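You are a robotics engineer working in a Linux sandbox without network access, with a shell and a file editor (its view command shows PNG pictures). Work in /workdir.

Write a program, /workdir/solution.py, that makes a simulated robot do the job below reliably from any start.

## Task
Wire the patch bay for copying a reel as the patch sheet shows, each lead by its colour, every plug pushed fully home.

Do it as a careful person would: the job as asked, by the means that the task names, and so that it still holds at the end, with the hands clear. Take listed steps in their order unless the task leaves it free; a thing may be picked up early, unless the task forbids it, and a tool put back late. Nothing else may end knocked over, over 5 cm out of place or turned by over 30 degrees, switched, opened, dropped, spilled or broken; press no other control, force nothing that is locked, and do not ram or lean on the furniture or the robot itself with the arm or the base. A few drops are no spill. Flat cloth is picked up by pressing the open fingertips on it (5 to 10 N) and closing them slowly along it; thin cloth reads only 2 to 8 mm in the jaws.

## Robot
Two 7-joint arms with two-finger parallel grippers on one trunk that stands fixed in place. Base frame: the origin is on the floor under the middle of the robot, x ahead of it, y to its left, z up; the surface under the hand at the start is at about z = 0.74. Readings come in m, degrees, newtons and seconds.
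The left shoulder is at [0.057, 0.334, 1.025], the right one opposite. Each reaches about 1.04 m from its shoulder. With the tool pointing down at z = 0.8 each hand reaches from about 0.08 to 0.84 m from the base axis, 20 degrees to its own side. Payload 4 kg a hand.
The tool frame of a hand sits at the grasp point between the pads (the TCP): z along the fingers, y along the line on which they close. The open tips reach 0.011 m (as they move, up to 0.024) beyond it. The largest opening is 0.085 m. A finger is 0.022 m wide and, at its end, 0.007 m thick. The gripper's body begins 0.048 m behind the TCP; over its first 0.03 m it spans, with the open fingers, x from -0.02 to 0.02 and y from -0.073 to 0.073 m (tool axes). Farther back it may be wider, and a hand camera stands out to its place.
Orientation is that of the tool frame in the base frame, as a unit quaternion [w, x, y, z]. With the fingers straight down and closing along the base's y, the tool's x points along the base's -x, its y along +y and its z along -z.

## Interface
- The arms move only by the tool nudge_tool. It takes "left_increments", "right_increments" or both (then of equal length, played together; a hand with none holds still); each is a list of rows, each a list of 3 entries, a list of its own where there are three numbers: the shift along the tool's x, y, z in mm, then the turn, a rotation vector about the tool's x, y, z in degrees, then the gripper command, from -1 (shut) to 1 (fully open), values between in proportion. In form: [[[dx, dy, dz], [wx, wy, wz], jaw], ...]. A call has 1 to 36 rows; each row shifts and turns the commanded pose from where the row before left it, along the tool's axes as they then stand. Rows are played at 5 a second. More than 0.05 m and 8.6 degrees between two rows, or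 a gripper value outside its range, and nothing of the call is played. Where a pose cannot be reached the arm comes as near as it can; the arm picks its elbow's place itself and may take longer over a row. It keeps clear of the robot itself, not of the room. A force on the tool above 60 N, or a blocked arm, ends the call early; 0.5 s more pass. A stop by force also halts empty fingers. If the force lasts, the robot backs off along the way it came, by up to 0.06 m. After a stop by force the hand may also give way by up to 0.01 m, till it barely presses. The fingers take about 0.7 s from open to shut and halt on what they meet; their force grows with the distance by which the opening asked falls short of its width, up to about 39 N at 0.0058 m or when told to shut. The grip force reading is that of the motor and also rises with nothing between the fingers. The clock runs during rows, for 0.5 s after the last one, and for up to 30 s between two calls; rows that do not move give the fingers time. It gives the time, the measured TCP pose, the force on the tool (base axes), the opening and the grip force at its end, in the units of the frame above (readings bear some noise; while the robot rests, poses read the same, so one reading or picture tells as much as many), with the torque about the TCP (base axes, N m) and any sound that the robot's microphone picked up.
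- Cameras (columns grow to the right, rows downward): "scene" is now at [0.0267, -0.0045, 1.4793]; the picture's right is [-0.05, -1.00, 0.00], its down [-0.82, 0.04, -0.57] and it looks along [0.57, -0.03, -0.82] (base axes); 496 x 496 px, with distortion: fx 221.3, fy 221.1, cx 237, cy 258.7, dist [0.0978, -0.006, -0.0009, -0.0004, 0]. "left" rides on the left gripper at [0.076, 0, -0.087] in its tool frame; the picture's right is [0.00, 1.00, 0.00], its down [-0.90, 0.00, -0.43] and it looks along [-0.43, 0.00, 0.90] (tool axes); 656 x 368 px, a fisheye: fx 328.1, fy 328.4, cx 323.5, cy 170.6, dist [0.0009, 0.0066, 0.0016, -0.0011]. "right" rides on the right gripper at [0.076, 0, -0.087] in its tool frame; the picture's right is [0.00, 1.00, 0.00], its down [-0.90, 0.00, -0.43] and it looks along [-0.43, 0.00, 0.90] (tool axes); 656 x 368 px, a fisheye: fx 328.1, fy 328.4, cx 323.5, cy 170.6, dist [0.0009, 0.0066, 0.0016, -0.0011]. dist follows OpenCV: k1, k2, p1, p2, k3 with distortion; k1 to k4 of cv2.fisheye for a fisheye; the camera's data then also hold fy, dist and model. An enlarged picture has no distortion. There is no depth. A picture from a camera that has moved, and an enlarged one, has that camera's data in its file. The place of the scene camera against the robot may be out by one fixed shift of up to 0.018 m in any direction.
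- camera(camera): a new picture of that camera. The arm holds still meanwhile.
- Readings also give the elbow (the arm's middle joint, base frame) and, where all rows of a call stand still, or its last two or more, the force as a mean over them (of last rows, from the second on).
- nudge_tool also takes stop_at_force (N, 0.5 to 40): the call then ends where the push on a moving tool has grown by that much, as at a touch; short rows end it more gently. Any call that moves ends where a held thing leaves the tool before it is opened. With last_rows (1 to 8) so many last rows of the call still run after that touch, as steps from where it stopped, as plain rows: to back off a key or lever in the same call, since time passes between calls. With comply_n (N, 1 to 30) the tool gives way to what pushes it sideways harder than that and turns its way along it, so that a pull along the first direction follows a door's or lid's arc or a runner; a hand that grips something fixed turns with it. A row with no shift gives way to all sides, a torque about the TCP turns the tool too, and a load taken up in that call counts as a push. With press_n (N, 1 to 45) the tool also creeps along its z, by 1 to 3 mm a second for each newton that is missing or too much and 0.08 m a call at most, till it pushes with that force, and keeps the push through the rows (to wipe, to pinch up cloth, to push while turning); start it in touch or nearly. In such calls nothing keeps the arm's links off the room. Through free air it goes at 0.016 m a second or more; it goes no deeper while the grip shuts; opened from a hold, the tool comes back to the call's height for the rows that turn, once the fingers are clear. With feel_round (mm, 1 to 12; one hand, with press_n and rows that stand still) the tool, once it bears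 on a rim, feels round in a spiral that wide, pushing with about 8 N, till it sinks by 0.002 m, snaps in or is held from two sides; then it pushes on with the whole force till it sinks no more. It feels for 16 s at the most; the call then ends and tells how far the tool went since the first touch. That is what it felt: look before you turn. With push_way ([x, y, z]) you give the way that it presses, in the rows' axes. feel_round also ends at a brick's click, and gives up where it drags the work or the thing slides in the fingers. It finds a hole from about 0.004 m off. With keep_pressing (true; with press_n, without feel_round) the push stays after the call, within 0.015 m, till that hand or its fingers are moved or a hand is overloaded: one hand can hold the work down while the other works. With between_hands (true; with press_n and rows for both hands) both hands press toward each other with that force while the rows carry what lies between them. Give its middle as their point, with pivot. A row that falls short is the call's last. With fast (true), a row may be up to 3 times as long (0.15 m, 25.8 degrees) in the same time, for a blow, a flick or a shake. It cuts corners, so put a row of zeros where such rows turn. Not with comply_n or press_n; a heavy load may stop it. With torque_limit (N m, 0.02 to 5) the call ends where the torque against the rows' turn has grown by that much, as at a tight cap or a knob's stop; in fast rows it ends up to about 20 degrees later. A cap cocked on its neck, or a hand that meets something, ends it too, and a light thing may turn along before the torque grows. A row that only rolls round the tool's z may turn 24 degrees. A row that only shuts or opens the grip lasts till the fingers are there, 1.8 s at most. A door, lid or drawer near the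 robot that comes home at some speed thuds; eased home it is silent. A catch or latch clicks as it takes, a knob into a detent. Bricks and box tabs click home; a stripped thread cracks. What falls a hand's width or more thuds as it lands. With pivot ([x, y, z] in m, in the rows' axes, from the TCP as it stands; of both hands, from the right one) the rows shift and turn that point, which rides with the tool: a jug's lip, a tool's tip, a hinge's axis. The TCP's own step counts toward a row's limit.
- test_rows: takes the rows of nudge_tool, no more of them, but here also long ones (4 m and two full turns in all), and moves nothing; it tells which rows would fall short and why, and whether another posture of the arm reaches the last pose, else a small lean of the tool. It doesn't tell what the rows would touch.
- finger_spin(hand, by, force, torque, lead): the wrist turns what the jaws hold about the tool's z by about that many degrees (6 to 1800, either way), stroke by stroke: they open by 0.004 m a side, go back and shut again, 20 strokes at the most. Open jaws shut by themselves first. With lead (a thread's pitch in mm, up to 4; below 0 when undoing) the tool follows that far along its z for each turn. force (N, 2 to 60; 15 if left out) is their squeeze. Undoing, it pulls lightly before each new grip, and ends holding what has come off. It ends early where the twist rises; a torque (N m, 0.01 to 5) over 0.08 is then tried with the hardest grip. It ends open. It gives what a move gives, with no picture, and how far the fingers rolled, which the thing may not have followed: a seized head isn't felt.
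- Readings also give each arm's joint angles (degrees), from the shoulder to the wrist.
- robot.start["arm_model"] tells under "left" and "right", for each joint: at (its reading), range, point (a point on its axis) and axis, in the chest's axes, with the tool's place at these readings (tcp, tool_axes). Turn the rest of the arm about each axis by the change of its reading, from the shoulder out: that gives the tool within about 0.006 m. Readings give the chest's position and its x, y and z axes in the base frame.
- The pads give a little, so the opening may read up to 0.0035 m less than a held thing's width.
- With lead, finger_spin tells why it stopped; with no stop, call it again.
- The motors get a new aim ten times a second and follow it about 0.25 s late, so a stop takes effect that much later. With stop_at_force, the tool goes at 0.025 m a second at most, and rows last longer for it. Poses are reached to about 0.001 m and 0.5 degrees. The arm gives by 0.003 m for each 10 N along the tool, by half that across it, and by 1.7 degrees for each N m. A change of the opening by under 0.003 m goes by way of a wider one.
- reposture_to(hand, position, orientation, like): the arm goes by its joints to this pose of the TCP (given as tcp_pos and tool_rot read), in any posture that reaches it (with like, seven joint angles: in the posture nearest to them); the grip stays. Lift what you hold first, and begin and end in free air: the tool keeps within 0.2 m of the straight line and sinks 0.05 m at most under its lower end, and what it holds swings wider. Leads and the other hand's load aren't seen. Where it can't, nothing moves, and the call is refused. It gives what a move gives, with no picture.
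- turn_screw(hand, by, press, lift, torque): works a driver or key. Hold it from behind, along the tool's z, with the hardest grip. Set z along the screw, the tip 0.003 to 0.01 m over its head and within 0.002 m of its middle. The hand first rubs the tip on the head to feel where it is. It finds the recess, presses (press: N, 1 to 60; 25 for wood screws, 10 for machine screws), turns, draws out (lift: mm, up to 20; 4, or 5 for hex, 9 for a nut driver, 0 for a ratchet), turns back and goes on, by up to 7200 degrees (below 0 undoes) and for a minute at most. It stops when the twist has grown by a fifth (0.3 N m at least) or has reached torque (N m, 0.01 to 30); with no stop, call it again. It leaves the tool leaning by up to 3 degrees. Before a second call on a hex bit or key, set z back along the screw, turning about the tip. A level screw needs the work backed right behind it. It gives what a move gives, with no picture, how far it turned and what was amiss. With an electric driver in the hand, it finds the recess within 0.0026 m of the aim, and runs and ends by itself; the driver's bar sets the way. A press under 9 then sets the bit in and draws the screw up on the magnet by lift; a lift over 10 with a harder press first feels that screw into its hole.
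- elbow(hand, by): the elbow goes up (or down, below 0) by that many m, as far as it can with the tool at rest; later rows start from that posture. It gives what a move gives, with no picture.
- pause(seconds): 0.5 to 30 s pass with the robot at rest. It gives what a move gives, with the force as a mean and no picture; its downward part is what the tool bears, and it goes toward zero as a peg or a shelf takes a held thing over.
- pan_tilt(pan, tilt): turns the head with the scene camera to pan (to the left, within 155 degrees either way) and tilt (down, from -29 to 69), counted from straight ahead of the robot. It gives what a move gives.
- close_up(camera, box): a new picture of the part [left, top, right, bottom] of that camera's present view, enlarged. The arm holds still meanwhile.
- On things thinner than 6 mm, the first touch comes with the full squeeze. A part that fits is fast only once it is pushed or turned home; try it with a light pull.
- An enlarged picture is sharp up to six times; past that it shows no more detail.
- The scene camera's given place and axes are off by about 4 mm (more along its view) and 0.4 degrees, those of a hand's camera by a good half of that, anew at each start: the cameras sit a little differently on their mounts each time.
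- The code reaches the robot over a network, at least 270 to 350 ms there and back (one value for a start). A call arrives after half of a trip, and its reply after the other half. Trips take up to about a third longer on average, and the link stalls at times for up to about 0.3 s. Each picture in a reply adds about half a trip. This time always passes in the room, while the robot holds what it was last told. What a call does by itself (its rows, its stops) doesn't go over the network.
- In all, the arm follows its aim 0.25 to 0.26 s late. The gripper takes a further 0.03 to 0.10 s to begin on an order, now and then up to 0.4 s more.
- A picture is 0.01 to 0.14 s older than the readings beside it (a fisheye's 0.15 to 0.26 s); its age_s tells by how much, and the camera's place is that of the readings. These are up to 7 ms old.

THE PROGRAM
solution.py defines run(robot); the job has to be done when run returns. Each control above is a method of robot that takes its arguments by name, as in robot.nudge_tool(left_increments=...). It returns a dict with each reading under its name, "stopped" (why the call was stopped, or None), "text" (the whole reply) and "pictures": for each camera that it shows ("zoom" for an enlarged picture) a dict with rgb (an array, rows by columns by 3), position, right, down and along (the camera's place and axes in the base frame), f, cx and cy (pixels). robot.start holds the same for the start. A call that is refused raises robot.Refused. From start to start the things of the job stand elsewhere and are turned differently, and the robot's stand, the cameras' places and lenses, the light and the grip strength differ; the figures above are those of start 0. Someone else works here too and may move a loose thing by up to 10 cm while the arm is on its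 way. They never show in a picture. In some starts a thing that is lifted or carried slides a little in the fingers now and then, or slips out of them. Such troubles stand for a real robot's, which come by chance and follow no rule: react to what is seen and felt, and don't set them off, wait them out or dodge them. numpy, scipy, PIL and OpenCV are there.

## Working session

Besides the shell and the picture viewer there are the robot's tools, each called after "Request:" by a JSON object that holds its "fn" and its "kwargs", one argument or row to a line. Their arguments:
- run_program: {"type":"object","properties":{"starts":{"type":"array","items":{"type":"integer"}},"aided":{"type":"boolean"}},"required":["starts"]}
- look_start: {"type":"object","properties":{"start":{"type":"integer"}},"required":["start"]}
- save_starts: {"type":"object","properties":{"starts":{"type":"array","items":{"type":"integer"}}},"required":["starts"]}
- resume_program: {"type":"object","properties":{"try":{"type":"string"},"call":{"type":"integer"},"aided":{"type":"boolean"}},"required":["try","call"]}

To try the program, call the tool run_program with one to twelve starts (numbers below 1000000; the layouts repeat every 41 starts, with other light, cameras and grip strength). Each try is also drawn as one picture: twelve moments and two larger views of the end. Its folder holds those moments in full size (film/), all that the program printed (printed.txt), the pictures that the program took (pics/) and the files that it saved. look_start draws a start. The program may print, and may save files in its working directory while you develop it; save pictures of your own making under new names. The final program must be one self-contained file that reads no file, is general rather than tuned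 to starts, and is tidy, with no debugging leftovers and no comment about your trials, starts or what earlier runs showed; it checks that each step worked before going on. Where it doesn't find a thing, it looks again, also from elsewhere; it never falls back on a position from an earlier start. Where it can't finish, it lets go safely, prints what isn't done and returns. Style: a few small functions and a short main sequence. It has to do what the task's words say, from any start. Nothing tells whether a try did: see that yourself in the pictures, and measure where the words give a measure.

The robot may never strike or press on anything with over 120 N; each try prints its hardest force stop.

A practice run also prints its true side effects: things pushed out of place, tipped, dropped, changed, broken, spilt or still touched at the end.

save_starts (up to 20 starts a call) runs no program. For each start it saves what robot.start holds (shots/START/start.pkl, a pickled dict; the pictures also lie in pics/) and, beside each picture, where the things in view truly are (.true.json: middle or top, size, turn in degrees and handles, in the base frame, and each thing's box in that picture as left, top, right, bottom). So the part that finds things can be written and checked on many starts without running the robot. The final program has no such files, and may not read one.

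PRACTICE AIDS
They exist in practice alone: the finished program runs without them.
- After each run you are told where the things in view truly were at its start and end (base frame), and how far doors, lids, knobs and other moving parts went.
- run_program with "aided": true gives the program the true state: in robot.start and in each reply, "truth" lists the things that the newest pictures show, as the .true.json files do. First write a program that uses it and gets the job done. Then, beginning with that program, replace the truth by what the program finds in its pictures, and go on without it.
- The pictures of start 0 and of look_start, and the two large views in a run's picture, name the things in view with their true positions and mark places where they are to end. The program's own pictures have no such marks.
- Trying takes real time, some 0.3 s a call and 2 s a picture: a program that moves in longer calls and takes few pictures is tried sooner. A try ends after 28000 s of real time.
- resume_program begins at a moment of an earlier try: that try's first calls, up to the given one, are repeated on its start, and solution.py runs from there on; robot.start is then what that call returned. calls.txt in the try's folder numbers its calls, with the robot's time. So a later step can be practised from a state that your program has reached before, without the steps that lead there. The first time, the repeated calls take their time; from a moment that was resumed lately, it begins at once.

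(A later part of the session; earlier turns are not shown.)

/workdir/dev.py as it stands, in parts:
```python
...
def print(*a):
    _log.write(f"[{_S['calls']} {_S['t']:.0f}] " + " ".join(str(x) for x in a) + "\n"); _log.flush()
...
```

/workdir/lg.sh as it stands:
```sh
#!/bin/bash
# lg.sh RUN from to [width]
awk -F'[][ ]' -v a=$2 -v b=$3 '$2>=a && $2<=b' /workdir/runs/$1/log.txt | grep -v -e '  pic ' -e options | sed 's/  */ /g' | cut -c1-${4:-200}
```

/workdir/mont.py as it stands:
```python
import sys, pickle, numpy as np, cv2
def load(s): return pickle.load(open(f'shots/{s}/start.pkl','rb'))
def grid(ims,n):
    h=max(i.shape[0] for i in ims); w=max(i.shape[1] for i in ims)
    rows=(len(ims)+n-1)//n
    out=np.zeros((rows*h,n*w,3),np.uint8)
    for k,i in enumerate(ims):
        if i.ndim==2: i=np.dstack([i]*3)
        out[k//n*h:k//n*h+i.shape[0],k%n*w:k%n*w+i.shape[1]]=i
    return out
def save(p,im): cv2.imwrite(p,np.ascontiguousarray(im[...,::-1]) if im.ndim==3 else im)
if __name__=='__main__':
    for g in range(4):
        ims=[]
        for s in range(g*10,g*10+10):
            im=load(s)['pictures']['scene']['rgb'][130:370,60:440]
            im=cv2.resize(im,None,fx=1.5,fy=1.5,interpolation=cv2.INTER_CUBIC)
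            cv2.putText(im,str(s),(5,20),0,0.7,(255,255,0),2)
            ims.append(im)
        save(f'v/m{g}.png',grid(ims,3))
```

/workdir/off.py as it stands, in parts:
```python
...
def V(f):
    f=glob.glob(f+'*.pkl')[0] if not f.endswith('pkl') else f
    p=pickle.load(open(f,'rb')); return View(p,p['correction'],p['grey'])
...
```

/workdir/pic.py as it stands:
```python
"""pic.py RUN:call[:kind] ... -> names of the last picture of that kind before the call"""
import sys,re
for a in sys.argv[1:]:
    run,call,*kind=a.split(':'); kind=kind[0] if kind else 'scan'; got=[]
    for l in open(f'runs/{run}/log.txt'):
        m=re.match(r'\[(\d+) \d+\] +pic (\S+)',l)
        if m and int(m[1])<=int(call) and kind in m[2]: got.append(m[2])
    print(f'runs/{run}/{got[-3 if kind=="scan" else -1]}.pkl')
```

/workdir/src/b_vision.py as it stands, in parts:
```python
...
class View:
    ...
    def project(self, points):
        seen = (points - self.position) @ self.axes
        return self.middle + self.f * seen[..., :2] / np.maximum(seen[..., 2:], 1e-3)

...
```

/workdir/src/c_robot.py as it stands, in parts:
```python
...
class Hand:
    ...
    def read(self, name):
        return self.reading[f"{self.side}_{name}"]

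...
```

View /workdir/v/a.png

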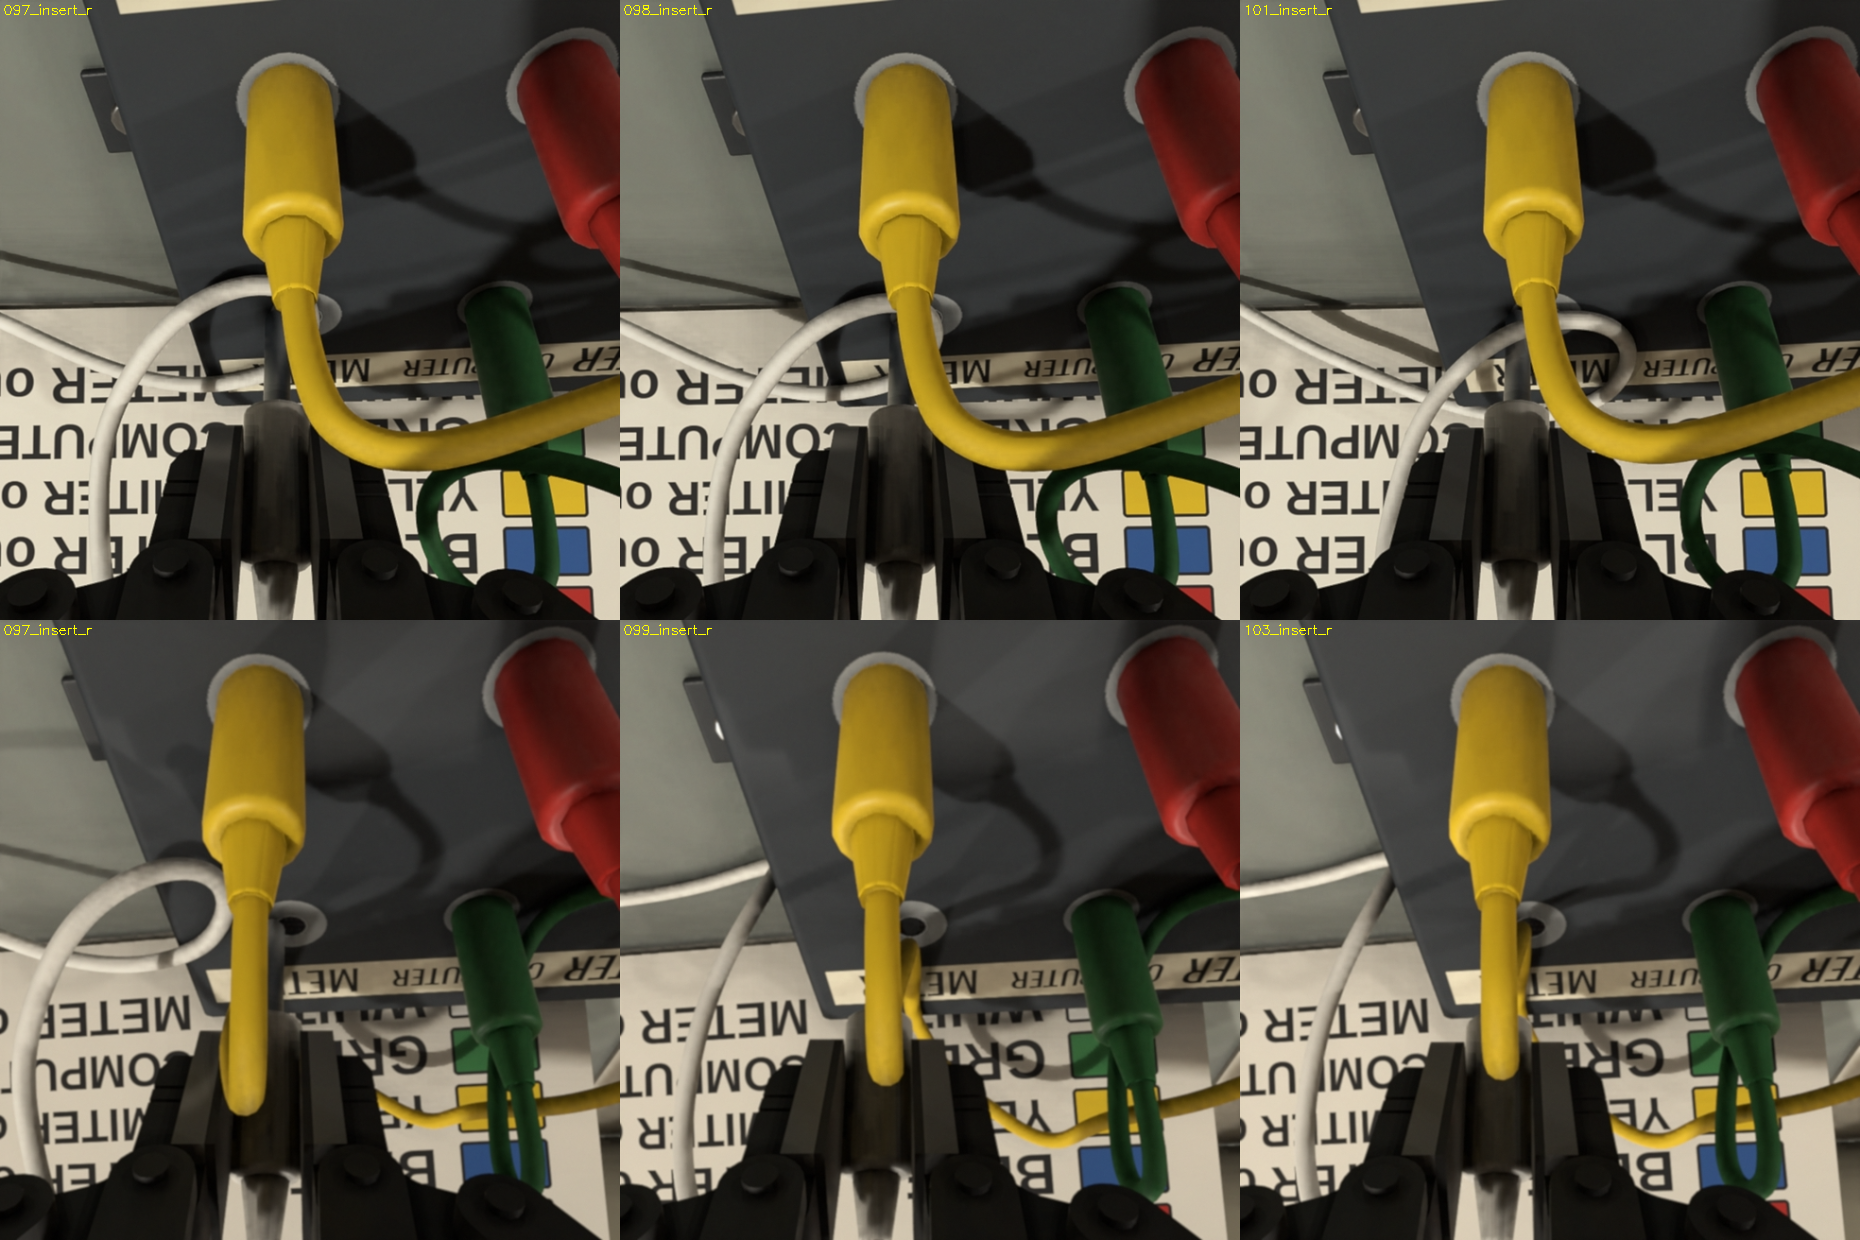

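```bash
cd /workdir && ./br.sh 024_start1,024_start8,024_start36,024_start38,024_start19 | cut -c1-700
```

```text
024_start1
@45 t90 yellow | @51take l h-93 s0.98 t30 | to 3 h175 | p2 home 30.6 snap | lay_anew | @105  {'heard': 'pop'} None | to 3 h175 | p2 home 33.9 snap | @145take l h103 s0.98 t80 a0.035 | put_down | @160 t358 !! the yellow plug had to be moved first | @171take l h120 s0.98 t-78 | to 11 h175 | p2 home 20.5 snap
@208 t461 blue | @214take r h98 s0.97 t30 | to 2 h175 | p2 home 32.1 snap | @258take r h-101 s0.98 t80 a0.035 | put_down | @273 t608 !! the blue plug had to be moved first | @284take r h-120 s0.98 t-78 | to 8 h185 | p2 home 22.3  | p0 home 26.9  | sweep | p2 home 23.6 snap
@352 t762 red | @358take l h-66 s0.98 t30 | to 0 h175 | p2 home 32.2 snap | @404take l h160 s0.96 t-78 | @409 t869 FORCE left [-0.5, -2.2, 3.4] [0.5492, 0.3646, 0.766] | to 10 h175 | p2 home 19.4 snap
@437 t932 green | @442take r h110 s0.98 t80 | put_down | @462 t1000 !! the green plug had to be moved first | @463  {'heard': 'thud, thud'} None | @467 t1009 !! no green plug can be found that a hand can grip | search | @568 t1177 !! no green plug can be found that a hand can grip | @573 t1186 FILLED 6
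024_start8
@45 t76 yellow | @56take l h-78 s0.99 t30 | put_down | @78 t150 !! the yellow plug had to be moved first | @89take l h-54 s0.98 t30 | to 3 h175 | p2 home 31.2 snap | @139take r h141 d17 s0.98 t-68 | to 11 h155 | p4 home 26.2 snap | @177 t331 SHORT right ([ 0.4904 -0.1938 0.8192] h-25 d22) for ([ 0.4394 -0.1703 0.8454] h-25 d21) [ 21 76 -50 
@182 t345 blue | @188take r h121 s0.97 t30 | to 2 h175 | p2 home 31.0 snap | lay_anew | @241  {'heard': 'pop'} None | to 2 h175 | p2 home 32.3 snap | @283take r h-119 s0.98 t-78 | to 8 h175 | p2 home 20.0 snap | @310 t616 SHORT right ([ 0.4861 -0.0661 0.8071] h-5 d12) for ([ 0.4279 -0.0602 0.8253] h-5 d11) [ 38 79 -36 12
@315 t630 green | @320take r h92 s0.98 t80 a-0.031 | put_down | @340  {'heard': 'thud, thud'} None | @340 t694 !! the green plug had to be moved first
@345 t700 red | @351take l h-98 s0.99 t30 | to 0 h175 | p2 home 32.2 snap | @398take l h136 s0.98 t-78 | to 10 h175 | p2 home 23.5  | p0 home 27.1  | sweep | p2 home 23.4 snap
@464 t921 green | @464 t921 !! no green plug can be found that a hand can grip | search | @565 t1076 !! no green plug can be found that a hand can grip
@570 t1084 white | @576take l h-98 s0.96 t30 | to 5 h175 | p2 home 30.0 snap | @614 t1177 FILLED 7
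024_start36
@45 t79 blue | @51take r h68 s0.98 t30 | to 2 h185 | p2 home 30.6 snap | @98take r h-89 s0.97 t80 a0.035 | put_down | @112 t226 !! the blue plug had to be moved first | @123take r h-120 s0.97 t-78 | to 8 h185 | p2 home 26.1  | p0 home 27.7  | sweep | p2 home 23.9 snap
@184 t360 yellow | @190take l h-112 s0.98 t30 | to 3 h175 | p2 home 32.8 snap | lay_anew | @241  {'heard': 'pop'} None | to 3 h215 | p3 home 34.1 snap | @285take r h-120 s0.96 t-78 b-7 | to 11 h185 | p12 home 36.5  | p0 home 22.8 snap | @370 reposture_to {} stopped (right hand): the force on the tool passed its limit at 
@373 t723 red | @379take l h-104 s0.99 t30 | to 0 h175 | p2 home 31.6 snap | @424take l h127 s0.98 t-78 | to 10 h175 | p2 home 33.6  | p0 home 29.6  | sweep | @470  {} stopped in row 4 (left hand): force (hand on the other arm) | p1 @470 t910 SHORT left ([ 0.6159 -0.2078 0.8448] h-5 d13) for ([ 0.5726 -0.2097 0.8447] h355 d12) [ 93 86 63 77  | p1 home 26.9  | sweep | @496  {} stopped in row 4 (left hand): force (hand on the other arm) | p1 @496 t954 SHORT left ([ 0.6237 -0.2347 0.8468] h-5 d13) for ([ 0.5879 -0.2585 0.8456] h355 d12) [ 90 85 62 71  | p1 home 26.2  | sweep | p4 home 26.1  | sweep | @555  {} stopped in row 5 (left hand): force | p1 @555 t1055 SHORT left ([ 0.6064 -0.2081 0.845
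@576 t1090 green | @581take r h123 s0.98 t80 | put_down | @601  {'heard': 'thud, thud'} None | @601 t1157 !! the green plug had to be moved first | @606 t1165 FILLED 6
024_start38
@45 t76 yellow | @51take l h-71 s0.99 t30 | to 3 h175 | p2 home 30.0 snap | @98take r h-170 d30 s0.95 t-78 | to 11 h185 | p4 home 21.1 snap
@145 t258 blue | @151take r h90 s0.97 t30 | to 2 h175 | p2 home 31.5 snap | @196take r h-89 s0.91 t80 a0.035 | put_down | @211 t402 !! the blue plug had to be moved first | @222take r h-118 s0.95 t-78 | to 8 h185 | p2 home 24.5  | p0 home 27.7  | sweep | p4 home 24.0 snap
@294 t548 red | @300take l h-102 s0.99 t30 | to 0 h175 | p2 home 30.2 snap | @347take l h124 s0.98 t-78 | to 10 h175 | p2 home 22.0 snap
@383 t715 green | @389take r h75 s0.98 t30 | to 4 h185 | p2 home 31.4 snap | @437take r h-117 s0.96 t-78 | to 6 h185 | p2 home 20.3 snap
@475 t886 white | @480take l h-100 s0.98 t30 | put_down | @500 t952 !! the white plug had to be moved first | @516take l h52 s0.97 t80 | put_down | @538 t1049 !! the white plug had to be moved first | @539  {'heard': 'thud, thud'} None | @557 t1087 !! no white plug can be found that a hand can grip | @576 t1125 !! no white plug can be found that a hand can grip | @581 t1132 FILLED 8
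024_start19
@45 t79 blue | @50take r h126 s0.97 t80 | put_down | @69 t146 !! the blue plug had to be moved first | @80take r h76 s0.98 t30 | to 2 h185 | p2 home 30.9 snap | @128take r h-65 s0.97 t-78 | to 8 h185 | p4 home 21.4 snap
@166 t331 yellow | @172take l h-100 s0.98 t30 | to 3 h175 | p2 home 31.2 snap | lay_anew | @226  {'heard': 'pop'} None | to 3 h175 | p2 home 33.7 snap | @265take r h-141 d11 s0.98 t-78 | to 11 h185 | p4 home 22.9 snap
@306 t629 red | @312take l h-71 s0.98 t30 | to 0 h175 | p2 home 31.6 snap | @358take l h129 s0.97 t-78 | to 10 h175 | p2 home 19.0 snap
@393 t799 green | @399take r h73 s0.96 t30 | to 4 h185 | p2 home 31.9 snap | @444take r h-106 s0.97 t-78 | to 6 h185 | p8 home 18.6 snap
@508 t1005 white | @513take l h-64 s0.96 t30 | put_down | @532 t1072 !! the white plug had to be moved first | @550take r h-56 s0.97 t80 | put_down | @569 t1165 !! the white plug had to be moved first | @574 t1173 FILLED 8
```

```bash
cd /workdir && ./lg.sh 024_start1 440 466 220; ./lg.sh 024_start36 580 603 220; ls runs/024_start1/pics | tail -3; grep -n "^45[3-9]\|^46[0-3]" runs/024_start1/calls.txt | cut -c1-200
```

```text
[441 940] < inspect {green: [P([ 0.6865 -0.1833 0.7475] h110 d-0 s0.99 e[-1, 0, 1]), P([ 0.6453 -0.1985 0.7475] h110 d-0 s0.98 e[-1, 1, 1])]} cpu 1.6
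[442 940] > take [right, G(P([ 0.6453 -0.1985 0.7475] h110 d-0 s0.98 e[-1, 1, 1]) open 0.022 tilt 80 along 0.0 bank 0), green]
[444 946] relook 0.92 [ 0.2733 -1.9921 0. ] 0.1603471419550715
[449 954] grip right 0.0 0.0147 36.5 ([ 0.6465 -0.2069 0.7658] h110 d80) [1.6, -0.3, 0.1] [0.4286, -0.4078, 1.2113] [-11 64 -41 67 30 61 84]
[449 954] hold [1.2 0. 0.4]
[449 954] > put_down [right, green]
[454 974] LAY r [-190 -206 461] [[-159, -203, 83], [-270, -176, 436], [-30, -118, 8]]
[456 977] LAY r [-188 -210 387] [[-159, -207, 9], [-269, -180, 362], [-30, -118, 8]]
[458 982] LAY r [-189 -69 209] [[-170, -106, -41], [-271, -39, 185], [-30, -70, 8]]
[461 998] grip right 0.026 0.0264 0.3 ([0.476 0.1304 0.7701] h85 d90) [-0.1, -0.5, -0.5] [0.3801, -0.1366, 1.2165] [ 32 63 -37 64 37 63 16]
[462 1000] ! advance the green plug had to be moved first
[462 1000] Not done: the green plug had to be moved first
[462 1000] > scan []
[463 1002] EXTRA nudge_tool {'heard': 'thud, thud'} None
[580 1099] < inspect {green: [P([ 0.752 -0.4124 0.7475] h123 d-0 s0.98 e[1, 0, 1]), P([ 0.7154 -0.4364 0.7475] h123 d-0 s0.98 e[1, 0, 1])]} cpu 1.0
[581 1099] > take [right, G(P([ 0.7154 -0.4364 0.7475] h123 d-0 s0.98 e[1, 0, 1]) open 0.022 tilt 80 along 0.0 bank 0), green]
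[583 1104] relook 0.91 [ 1.0536 -2.0981 0. ] 0.42716795406178676
[588 1112] grip right 0.0 0.0147 43.8 ([ 0.7191 -0.4406 0.7658] h123 d80) [-1.3, 0.2, 0.7] [0.4331, -0.5118, 1.086] [-25 83 -71 32 61 91 119]
[588 1112] hold [-1.7 -0. -0.2]
[588 1112] > put_down [right, green]
[593 1132] LAY r [-192 -207 452] [[-160, -196, 75], [-272, -179, 430], [-31, -117, 8]]
[595 1134] LAY r [-191 -207 387] [[-161, -194, 9], [-271, -178, 365], [-31, -117, 8]]
[597 1139] LAY r [-192 -68 207] [[-182, -128, -41], [-271, -41, 185], [-31, -70, 9]]
[600 1156] grip right 0.026 0.0261 0.1 ([ 0.5257 -0.0665 0.7677] h85 d90) [0.6, -0.1, -0.8] [0.4081, -0.2906, 1.2612] [ 7 57 -41 86 42 54 24]
[601 1157] EXTRA nudge_tool {'heard': 'thud, thud'} None
[601 1157] ! advance the green plug had to be moved first
[601 1157] Not done: the green plug had to be moved first
[601 1157] > scan []
622_zoom.png
623_zoom.json
623_zoom.png
453:453 974.2 s nudge_tool
454:454 974.5 s camera
455:455 976.6 s nudge_tool
456:456 977.0 s camera
457:457 981.5 s nudge_tool
458:458 981.9 s camera
459:459 993.1 s nudge_tool
460:460 997.2 s nudge_tool
461:461 998.5 s nudge_tool
462:462 1000.1 s nudge_tool
463:463 1002.4 s nudge_tool
```

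```bash
cd /workdir && ls runs/024_start1/pics | wc -l; ls runs/024_start1/pics | grep -v zoom | grep png | awk -F_ '$1>=470 && $1<=520' | tr '\n' ' '; cat gp.py; sed -n 1,5p runs/024_start1/calls.txt; tail -30 runs/024_start1/printed.txt | cut -c1-300
```

```text
318
501_scene.png 503_scene.png 505_scene.png import sys, cv2, numpy as np, pickle
from mont import grid, save
out,n,sc=sys.argv[1],int(sys.argv[2]),float(sys.argv[3])
ims=[]
for f in sys.argv[4:]:
    im=pickle.load(open(f,'rb'))['rgb'] if f.endswith('pkl') else cv2.imread(f)[...,::-1]
    k=sc/im.shape[1]
    im=cv2.resize(np.ascontiguousarray(im),None,fx=k,fy=k,interpolation=cv2.INTER_AREA if k<1 else cv2.INTER_CUBIC)
    cv2.putText(im,f.split('/')[-1][:-4],(3,14),0,0.45,(255,255,0),1); ims.append(im)
save(out,grid(ims,n))
1 1.2 s pause
2 1.6 s camera
3 3.1 s pause
4 3.5 s camera
5 4.7 s nudge_tool
```

```bash
cd /workdir && python - <<'E'
import cv2,glob,numpy as np
ims=[]
for r in ('024_start1','024_start36'):
    fs=sorted(glob.glob(f'runs/{r}/pics/*_scene.png'))[-3:]
    for f in fs:
        im=cv2.imread(f)[100:420,130:450]
        ims.append(cv2.resize(im,None,fx=2,fy=2,interpolation=cv2.INTER_CUBIC))
cv2.imwrite('v/a.png',np.vstack([np.hstack(ims[:3]),np.hstack(ims[3:])]))
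E
```

```text
(no output)
```

View /workdir/v/a.png

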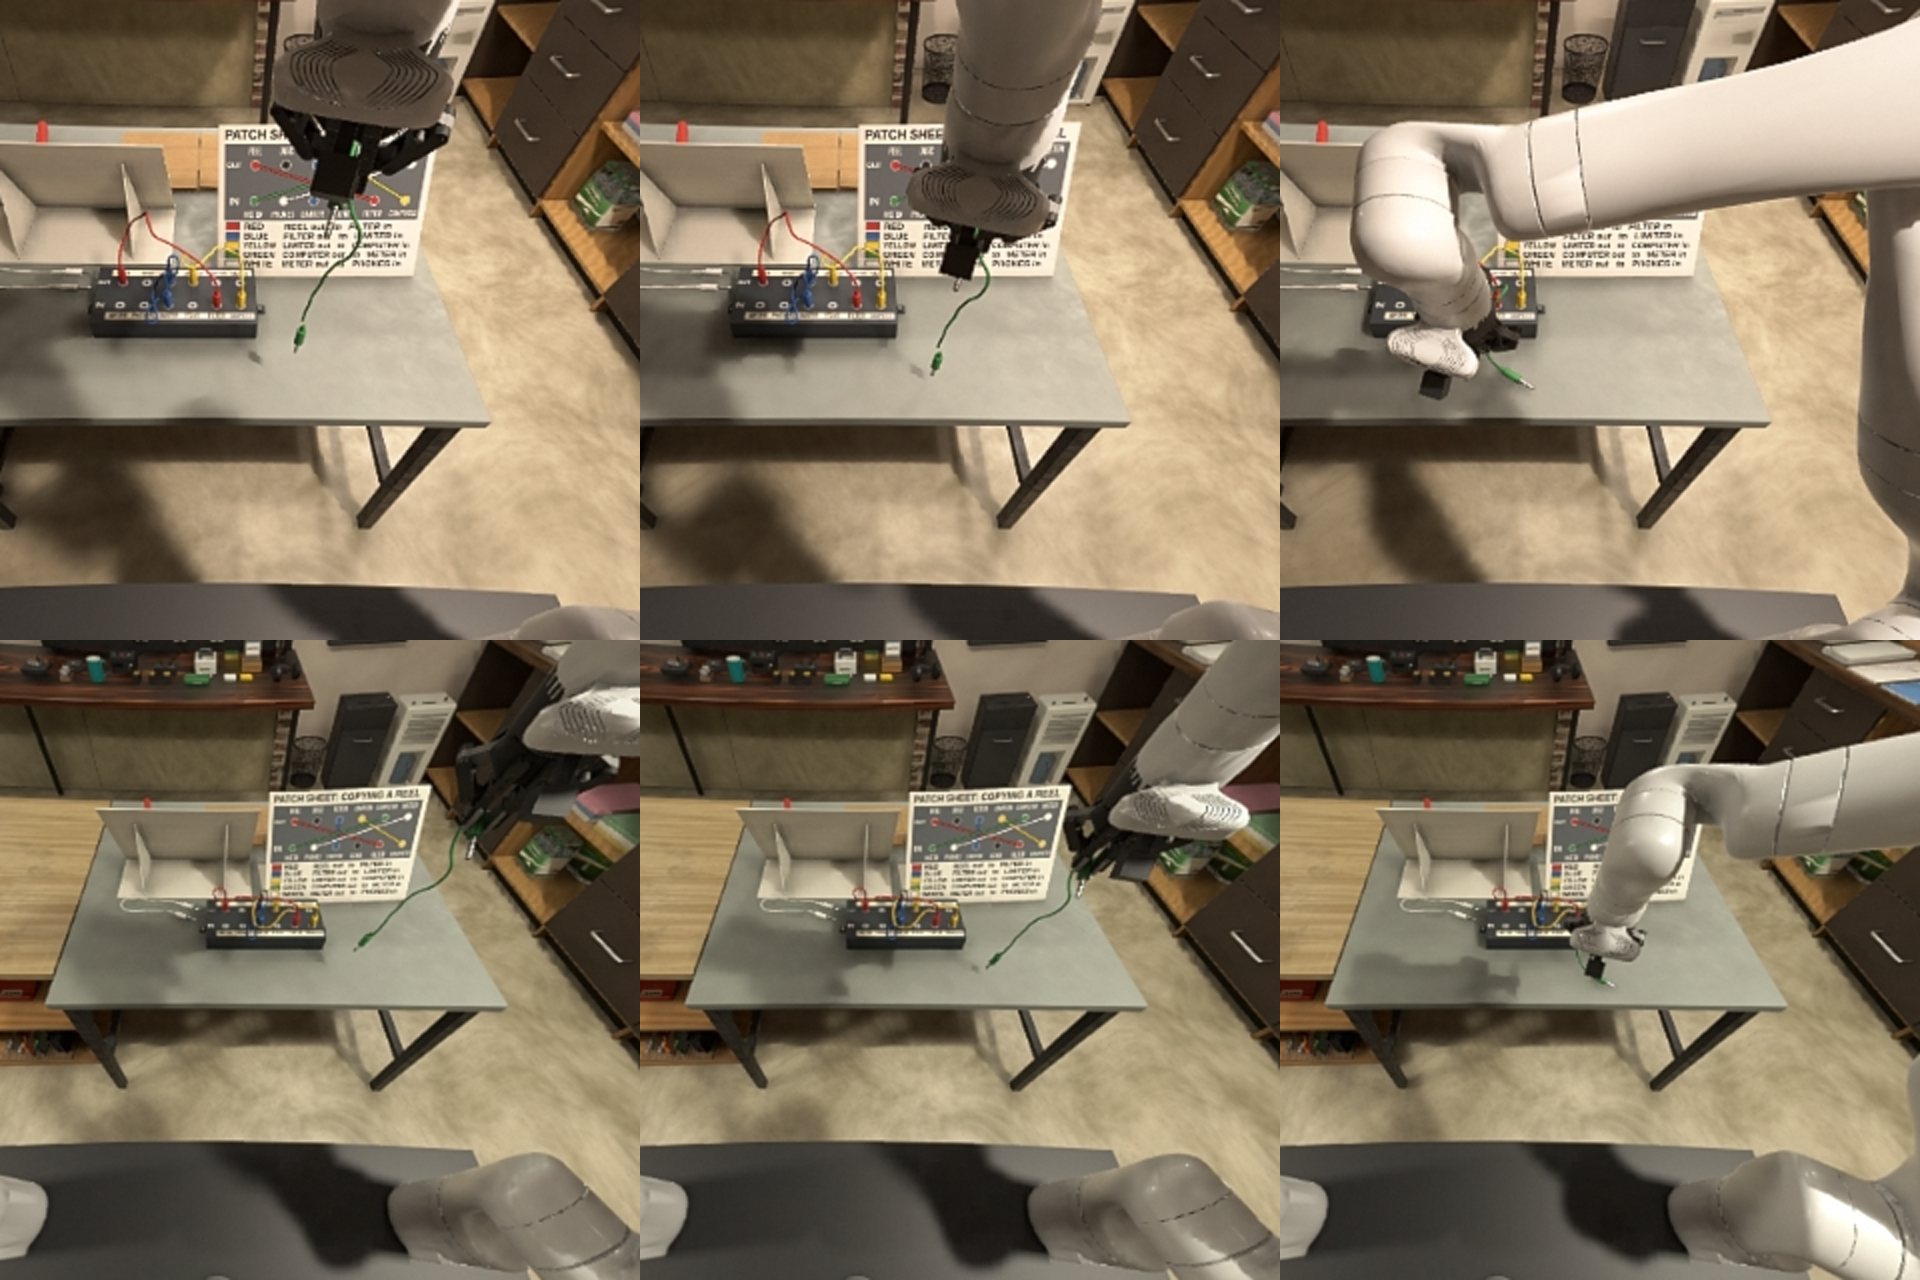

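```bash
cd /workdir && cat t10.py off.py; grep options runs/024_start1/log.txt | tail -3 | cut -c1-400;  grep options runs/024_start4/log.txt | head -3 | cut -c1-400; grep options runs/024_start19/log.txt | head -1 | cut -c1-400
```

```text
# offline dry run of the planner with a fake robot
from off import *
import builtins
class FH(Hand):
    def __init__(s,side):
        s.side,s.sign,s.offset,s.opening=side,1 if side=='left' else -1,0,0.03
    def reaches(s,*p): return s.spans(*p)
    def pose(s): return s.p
    def press(s,*a): pass
    def carry(s,*p): s.p=p[-1]
    def move(s,*p,**k): s.p=p[-1]
import off; off.print=lambda *a:None
for bx,by in ((0.555,0.059),(0.555,-0.141),(0.705,0.059),(0.705,-0.141)):
    j=Job.__new__(Job); j.hands=[FH('left'),FH('right')]; j.bay=Place(bx,by,0.79,0); j.sheet=Place(bx+0.11,by-0.27,0.74,-5); j.level=0.7475
    for h in j.hands: h.bay=j.bay
    j.wiring=dict(red=(0,10),blue=(2,8),yellow=(3,11),green=(4,6),white=(5,7)); j.filled={}; j.misses=[]; j.setbacks=dict.fromkeys(HUES,0); j.loose={c:[] for c in HUES}
    out=[]
    f=lambda p: p and f"{p[0].side[0]} t{p[1].tilt:.0f} a{p[1].along} b{p[1].bank} {p[2] and (p[2].socket,round(p[2].heading))}"
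    def move(p,c):
        h=p[0]; h.p=p[1].pose; h.hold=p[1].hold; j.put_down(h,c); return j.bay.to_own(h.p.position).round(2)
    for c,(x,y,h) in dict(yellow=(-.17,.14,-118),blue=(-.17,-.14,129),red=(-.07,.27,-90),green=(.047,-.27,124),white=(.047,.24,-70)).items():
        p=j.plan(c,[Plug(j.bay.to_base([x,y,-0.0425]),direction(h),0.98)],np.inf)
        s=f"{c}: {f(p)}"; hand=p[0]
        if not p[2]:
            at=move(p,c); s+=f" put{at}"
            p=j.plan(c,[Plug(j.bay.to_base([at[0],at[1],-0.0425]),direction(-85*hand.sign),0.98),Plug(j.bay.to_base([-.17,at[1]+.3*hand.sign,-0.0425]),direction(90*hand.sign),0.98)],np.inf); s+=' > '+str(f(p)); hand=p[0]
        j.filled[p[2].socket]=c
        y=SOCKETS[p[2].socket][1]
        p=j.plan(c,[Plug(j.bay.to_base([-.105,y+.2*hand.sign,-0.0425]),direction(110*hand.sign),0.98)],12); s+=' > '+str(f(p))
        if p and not p[2]: s+=f" put{move(p,c)-[0,y,0]}"
        s+=' anew '+j.plan_anew(j.wiring[c][0],False)[0].side
        for k in j.wiring[c]: j.filled[k]=c
        out.append(s)
    builtins.print(bx,by,*out,sep='\n   ')
import pickle,glob,sys,time
exec(''.join(open(f).read() for f in sorted(glob.glob('/workdir/src/*.py'))))
np.set_printoptions(suppress=True,precision=4,linewidth=200)
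from mont import grid,save
def V(f):
    f=glob.glob(f+'*.pkl')[0] if not f.endswith('pkl') else f
    p=pickle.load(open(f,'rb')); return View(p,p['correction'],p['grey'])
def truth(v): return np.array([t['centre'] for t in v.picture['truth'] or [] if t['name']=='jack plug']).reshape(-1,3)
[441 940]   options ['6.7 r t80 a0.0 b0 None', '6.7 r t80 a0.0 b0 None', '6.9 r t80 a0.035 b0 None', '6.9 r t80 a0.035 b0 None', '7.1 r t80 a-0.031 b0 None', '7.1 r t80 a-0.031 b0 None', '7.3 r t-80 a0.0 b0 None', '7.3 r t-80 a0.0 b0 None']
[467 1009]   options []
[568 1177]   options []
[49 88]   options ['6.5 r t80 a0.0 b0 None', '6.6 r t80 a0.0 b0 None', '6.7 r t80 a0.035 b0 None', '6.8 r t80 a0.035 b0 None', '6.9 r t80 a-0.031 b0 None', '7.1 r t-80 a0.0 b0 None', '7.2 r t-80 a0.0 b0 None', '7.3 r t-80 a0.035 b0 None']
[79 162]   options ['0.4 r t30 a0.0 b0 2', '1.8 r t30 a0.0 b7 2', '1.8 r t30 a0.0 b-7 2', '6.4 r t30 a0.0 b0 None', '6.6 r t80 a0.0 b0 None', '6.8 r t80 a0.035 b0 None', '6.8 l t80 a0.0 b0 None', '7.0 r t80 a-0.031 b0 None']
[131 256]   options ['0.3 r t-78 a0.0 b0 8', '0.5 r t-68 a0.0 b0 8', '1.7 r t-78 a0.0 b7 8', '1.7 r t-78 a0.0 b-7 8', '1.9 r t-68 a0.0 b7 8', '1.9 r t-68 a0.0 b-7 8', '6.5 r t80 a0.0 b0 None', '6.9 r t80 a-0.031 b0 None']
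[49 87]   options ['6.6 r t80 a0.0 b0 None', '6.8 r t80 a0.035 b0 None', '6.8 r t71 a0.035 b0 None', '7.0 r t80 a-0.031 b0 None', '7.0 r t71 a0.0 b0 None', '7.2 r t-80 a0.0 b0 None', '7.4 r t-80 a0.035 b0 None', '7.4 r t-71 a0.035 b0 None']
```

```bash
cd /workdir && python - <<'E'
import cv2,numpy as np,json
ims=[]
for s in range(40):
    im=cv2.imread(f'shots/{s}/pics/000_scene.png')
    if im is None:
        import glob; print(glob.glob(f'shots/{s}/*'),glob.glob(f'shots/{s}/pics/*')); break
    ims.append(im)
print(len(ims))
print(open('shots/1/pics/000_scene.true.json').read()[:1500])
E
```

```text
40
{"time_s": 0.0, "things": [{"name": "patch lead", "centre": [0.551, 0.414, 0.743], "corners": [[0.537, 0.494, 0.742], [0.505, 0.482, 0.742], [0.57, 0.32, 0.747], [0.61, 0.338, 0.747]], "top_z": 0.747, "box": [124, 244, 173, 263]}, {"name": "jack plug", "centre": [0.585, 0.287, 0.747], "size": [0.015, 0.015, 0.076], "yaw": -170.0, "tilt": 90, "foot_top_z": [0.74, 0.755], "box": [172, 247, 192, 253]}, {"name": "jack plug", "centre": [0.625, 0.305, 0.747], "size": [0.015, 0.015, 0.076], "yaw": 138.0, "tilt": 90, "foot_top_z": [0.74, 0.755], "box": [171, 239, 189, 245]}, {"name": "patch lead", "centre": [0.491, -0.157, 0.743], "corners": [[0.501, -0.062, 0.747], [0.457, -0.067, 0.747], [0.484, -0.232, 0.742], [0.517, -0.232, 0.742]], "top_z": 0.747, "box": [270, 276, 319, 290]}, {"name": "jack plug", "centre": [0.453, -0.031, 0.747], "size": [0.015, 0.015, 0.076], "yaw": 66.0, "tilt": 90, "foot_top_z": [0.74, 0.755], "box": [249, 285, 271, 289]}, {"name": "jack plug", "centre": [0.497, -0.026, 0.747], "size": [0.015, 0.015, 0.076], "yaw": 168.0, "tilt": 90, "foot_top_z": [0.74, 0.755], "box": [249, 275, 270, 279]}, {"name": "patch lead", "centre": [0.469, 0.414, 0.743],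 "corners": [[0.457, 0.491, 0.742], [0.441, 0.322, 0.747], [0.485, 0.32, 0.747], [0.494, 0.485, 0.742]], "top_z": 0.747, "box": [118, 263, 166, 281]}, {"name": "jack plug", "centre": [0.439, 0.286, 0.747], "size": [0.015, 0.015, 0.076], "yaw": 150.0, "tilt": 90, "foot_top_z": [0.74, 0.755], "box": [162, 279, 182, 2
```

```bash
cd /workdir && ls *.py *.pkl *.json 2>/dev/null | tr '\n' ' '; python - <<'E'
import json,numpy as np
for s in (1,4):
    T=json.load(open(f'shots/{s}/pics/000_scene.true.json'))['things']
    for t in T:
        if t['name'] not in('jack plug',): print({k:v for k,v in t.items() if k not in('box',)})
    print()
E
```

```text
dev.py elb.py exp.py g.py gp.py kin0.py land.py lay.py lib0.py lib1.py m1.py m2.py m3.py m4.py mont.py off.py old_onehand.py old_p3_job.py old_p3_robot.py old_plan.py old_twohand.py pic.py solution.py t1.py t10.py t11.py t12.py t2.py t3.py t4.py t5.py t6.py t7.py t8.py t9.py {'name': 'patch lead', 'centre': [0.551, 0.414, 0.743], 'corners': [[0.537, 0.494, 0.742], [0.505, 0.482, 0.742], [0.57, 0.32, 0.747], [0.61, 0.338, 0.747]], 'top_z': 0.747}
{'name': 'patch lead', 'centre': [0.491, -0.157, 0.743], 'corners': [[0.501, -0.062, 0.747], [0.457, -0.067, 0.747], [0.484, -0.232, 0.742], [0.517, -0.232, 0.742]], 'top_z': 0.747}
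{'name': 'patch lead', 'centre': [0.469, 0.414, 0.743], 'corners': [[0.457, 0.491, 0.742], [0.441, 0.322, 0.747], [0.485, 0.32, 0.747], [0.494, 0.485, 0.742]], 'top_z': 0.747}
{'name': 'patch lead', 'centre': [0.705, -0.305, 0.743], 'corners': [[0.696, -0.209, 0.747], [0.655, -0.224, 0.747], [0.712, -0.387, 0.742], [0.743, -0.376, 0.742]], 'top_z': 0.747}
{'name': 'patch lead', 'centre': [0.737, 0.419, 0.743], 'corners': [[0.725, 0.493, 0.742], [0.71, 0.327, 0.747], [0.754, 0.325, 0.747], [0.757, 0.495, 0.742]], 'top_z': 0.747}

{'name': 'patch lead', 'centre': [0.551, 0.197, 0.743], 'corners': [[0.551, 0.278, 0.742], [0.517, 0.272, 0.742], [0.552, 0.101, 0.747], [0.595, 0.112, 0.747]], 'top_z': 0.747}
{'name': 'patch lead', 'centre': [0.565, -0.306, 0.743], 'corners': [[0.535, -0.212, 0.747], [0.501, -0.24, 0.747], [0.588, -0.378, 0.742], [0.619, -0.367, 0.742]], 'top_z': 0.747}
{'name': 'patch lead', 'centre': [0.54, 0.061, 0.743], 'corners': [[0.531, 0.135, 0.742], [0.503, 0.134, 0.742], [0.535, -0.016, 0.747], [0.574, -0.036, 0.747]], 'top_z': 0.747}
{'name': 'patch lead', 'centre': [0.622, -0.544, 0.743], 'corners': [[0.608, -0.449, 0.747], [0.596, -0.621, 0.742], [0.629, -0.625, 0.742], [0.652, -0.452, 0.747]], 'top_z': 0.747}
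{'name': 'patch lead', 'centre': [0.721, 0.231, 0.743], 'corners': [[0.731, 0.306, 0.742], [0.67, 0.15, 0.747], [0.711, 0.136, 0.747], [0.762, 0.299, 0.742]], 'top_z': 0.747}
{'name': 'patch sheet', 'centre': [0.832, -0.414, 0.873], 'size': [0.42, 0.193, 0.265], 'yaw': -99.0, 'tilt': 0, 'foot_top_z': [0.74, 1.005]}
```

```bash
cd /workdir && for r in 021 023; do for s in 1 4 8 10 12 14 19 25 27 33 36 38; do ./br.sh ${r}_start$s | grep " white" | sed "s/^/$r.$s /" | cut -c1-420; done; done
```

```text
021.10 @670 t1187 white | @683> take [left, G(P([0.6008 0.3356 0.7476] h-103 s0.98 e[0, 1, 1]) open 0.022 tilt 80 along 0.0), white] | put_down | excess 3 0.015 | to 7 h-180 | p2 home 34.8 snap | @737> take [left, G(P([0.4029 0.23 0.7476] h134 s0.96 e[0, 0, -2]) open 0.022 tilt 80 along 0.0), white] | put_down | @754 t1351 !! the left hand has no clean grip on the plug | @759 t1360 FILLED 8
021.14 @464 t746 white | @465 t753 SHORT right ([0.6538 0.1153 1.0366] h90 d66) for ([0.6797 0.1673 0.9376] h90 d65) [ 28 66 -40 2 18 9 | @474 t772 !! no white plug can be found that a hand can grip
021.14 @636 t997 white | @637 t1004 SHORT right ([0.6536 0.1178 1.0391] h90 d66) for ([0.6797 0.1673 0.9376] h90 d65) [ 28 67 -41 1 19 9 | @644 t1013 !! no white plug can be found that a hand can grip
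021.25 @626 t1222 white | @639> take [left, G(P([0.7414 0.1861 0.7473] h-88 s0.99 e[1, -1, 0]) open 0.022 tilt 30 along 0.0), white] | to 7 h-180 | p2 home 35.9  | p0 home 33.2 snap | @684 t1326 FILLED 9
021.27 @454 t814 white | @467> take [left, G(P([0.7542 0.1442 0.7475] h-83 s0.99 e[-1, -1, 1]) open 0.022 tilt 30 along 0.0), white] | to 7 h-180 | p2 home 33.0 snap | @515> take [right, G(P([0.5479 0.0827 0.7475] h123 s0.96 e[1, 1, 0]) open 0.022 tilt 80 along 0.0), white] | put_down | excess 0 0.0148 | to 5 h180 | p2 home 32.5 snap
021.38 @615 t1132 white | @628> take [left, G(P([0.6965 0.2091 0.7467] h-101 s0.98 e[1, 0, 0]) open 0.022 tilt 30 along 0.0), white] | to 7 h-190 | p2 home 37.0  | p0 home 31.8  | sweep | p3 home 32.0  | sweep | p3 home 37.4  | sweep | p2 home 35.3 snap | @758 t1373 FILLED 7
023.4 @486 t1003 white | @492take l h-110 s0.96 t-78 | to 7 h175 | p7 home 23.4 snap | @540  {'the left forearm leant on something, up to 14 N': ''} None | lay_anew | @559  {'heard': 'pop'} None | to 5 h175 | p2 home 34.4 snap | lay_anew | @604 t1285 FORCE right [-0.9, -3.0, 3.1] [0.6702, -0.2586, 0.8236] | @605  {'heard': 'pop'} None | @606  {'heard': 'thud'} stopped in row 32 (right hand): the force on the tool pas
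023.10 @545 t1086 white | @553take l h-103 s0.98 t-68 | to 7 h205 | @562  {} stopped in row 9 (left hand): force | @562 t1134 SHORT left ([0.5077 0.1701 0.8785] h25 d22) for ([0.5082 0.1687 0.8668] h385 d22) [ 46 49 -13 127 98 | put_down | @568 t1156 !! the left hand did not get where it was sent | @579take l h-86 s0.97 t30 | to 5 h175 | @590  {} stopped in row 7 (left hand): force | @590 t1221 SHORT left ([ 0.5726 -
023.12 @475 t1023 white | @481take l h-66 s0.97 t30 | to 5 h175 | p2 home 33.4 snap | lay_anew | @530 t1145 FORCE right [-2.1, -0.9, 3.5] [0.7202, -0.1079, 0.8244] | @531  {'heard': 'pop'} None | to 5 h175 | p2 home 32.4  | p0 home 29.7  | sweep | p2 home 29.4  | sweep | p2 home 36.7  | sweep | p2 home 28.9  | sweep | p2 home 28.9  | sweep | @678  {} stopped in row 4 (right hand): force | p1 @678 t1428 SHORT right ([
023.25 @599 t1290 white | @605take l h-88 s0.99 t30 | to 7 h175 | p2 home 30.9 snap | @638 t1375 FILLED 7
023.27 @429 t873 white | @435take l h-83 s0.99 t30 | to 7 h175 | p2 home 31.1 snap | lay_anew | @483  {'heard': 'pop'} None | to 5 h175 | p2 home 32.6 snap | @515take r h-121 s0.87 t-78 | to 7 h185 | p2 home 20.0 snap | @548 t1148 FILLED 10
023.36 @601 t1211 white | @607take l h-115 s0.96 t-78 b-7 | to 7 h175 | @615  {'heard': 'thud'} None | p2 home 21.7 snap | @641 t1303 FILLED 6
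023.38 @632 t1243 white | @638take l h-100 s0.98 t30 | to 7 h175 | p2 home 32.0 snap | @672 t1325 FILLED 9
```

```bash
cd /workdir && python - <<'E'
import subprocess,pickle,cv2,numpy as np
from off import *
ims=[]
for a in ('024_start4:499','024_start10:485','024_start19:508','024_start25:461','024_start27:520','024_start38:475','024_start8:570','023_start12:475','023_start27:429'):
    f=subprocess.check_output(['python','pic.py',a]).decode().strip()
    v=V(f); p=v.picture['point']
    c=v.project(p+[0.07,0,0.05]); r=v.f*0.24/np.linalg.norm(p-v.position)
    im=cv2.getRectSubPix(v.picture['rgb'],(int(2*r),int(1.4*r)),tuple(map(float,c)))
    im=cv2.resize(im,(640,448),interpolation=cv2.INTER_CUBIC); cv2.putText(im,a,(3,14),0,0.5,(255,255,0),1); ims.append(im)
save('v/a.png',grid(ims,3))
E
```

```text
(no output)
```

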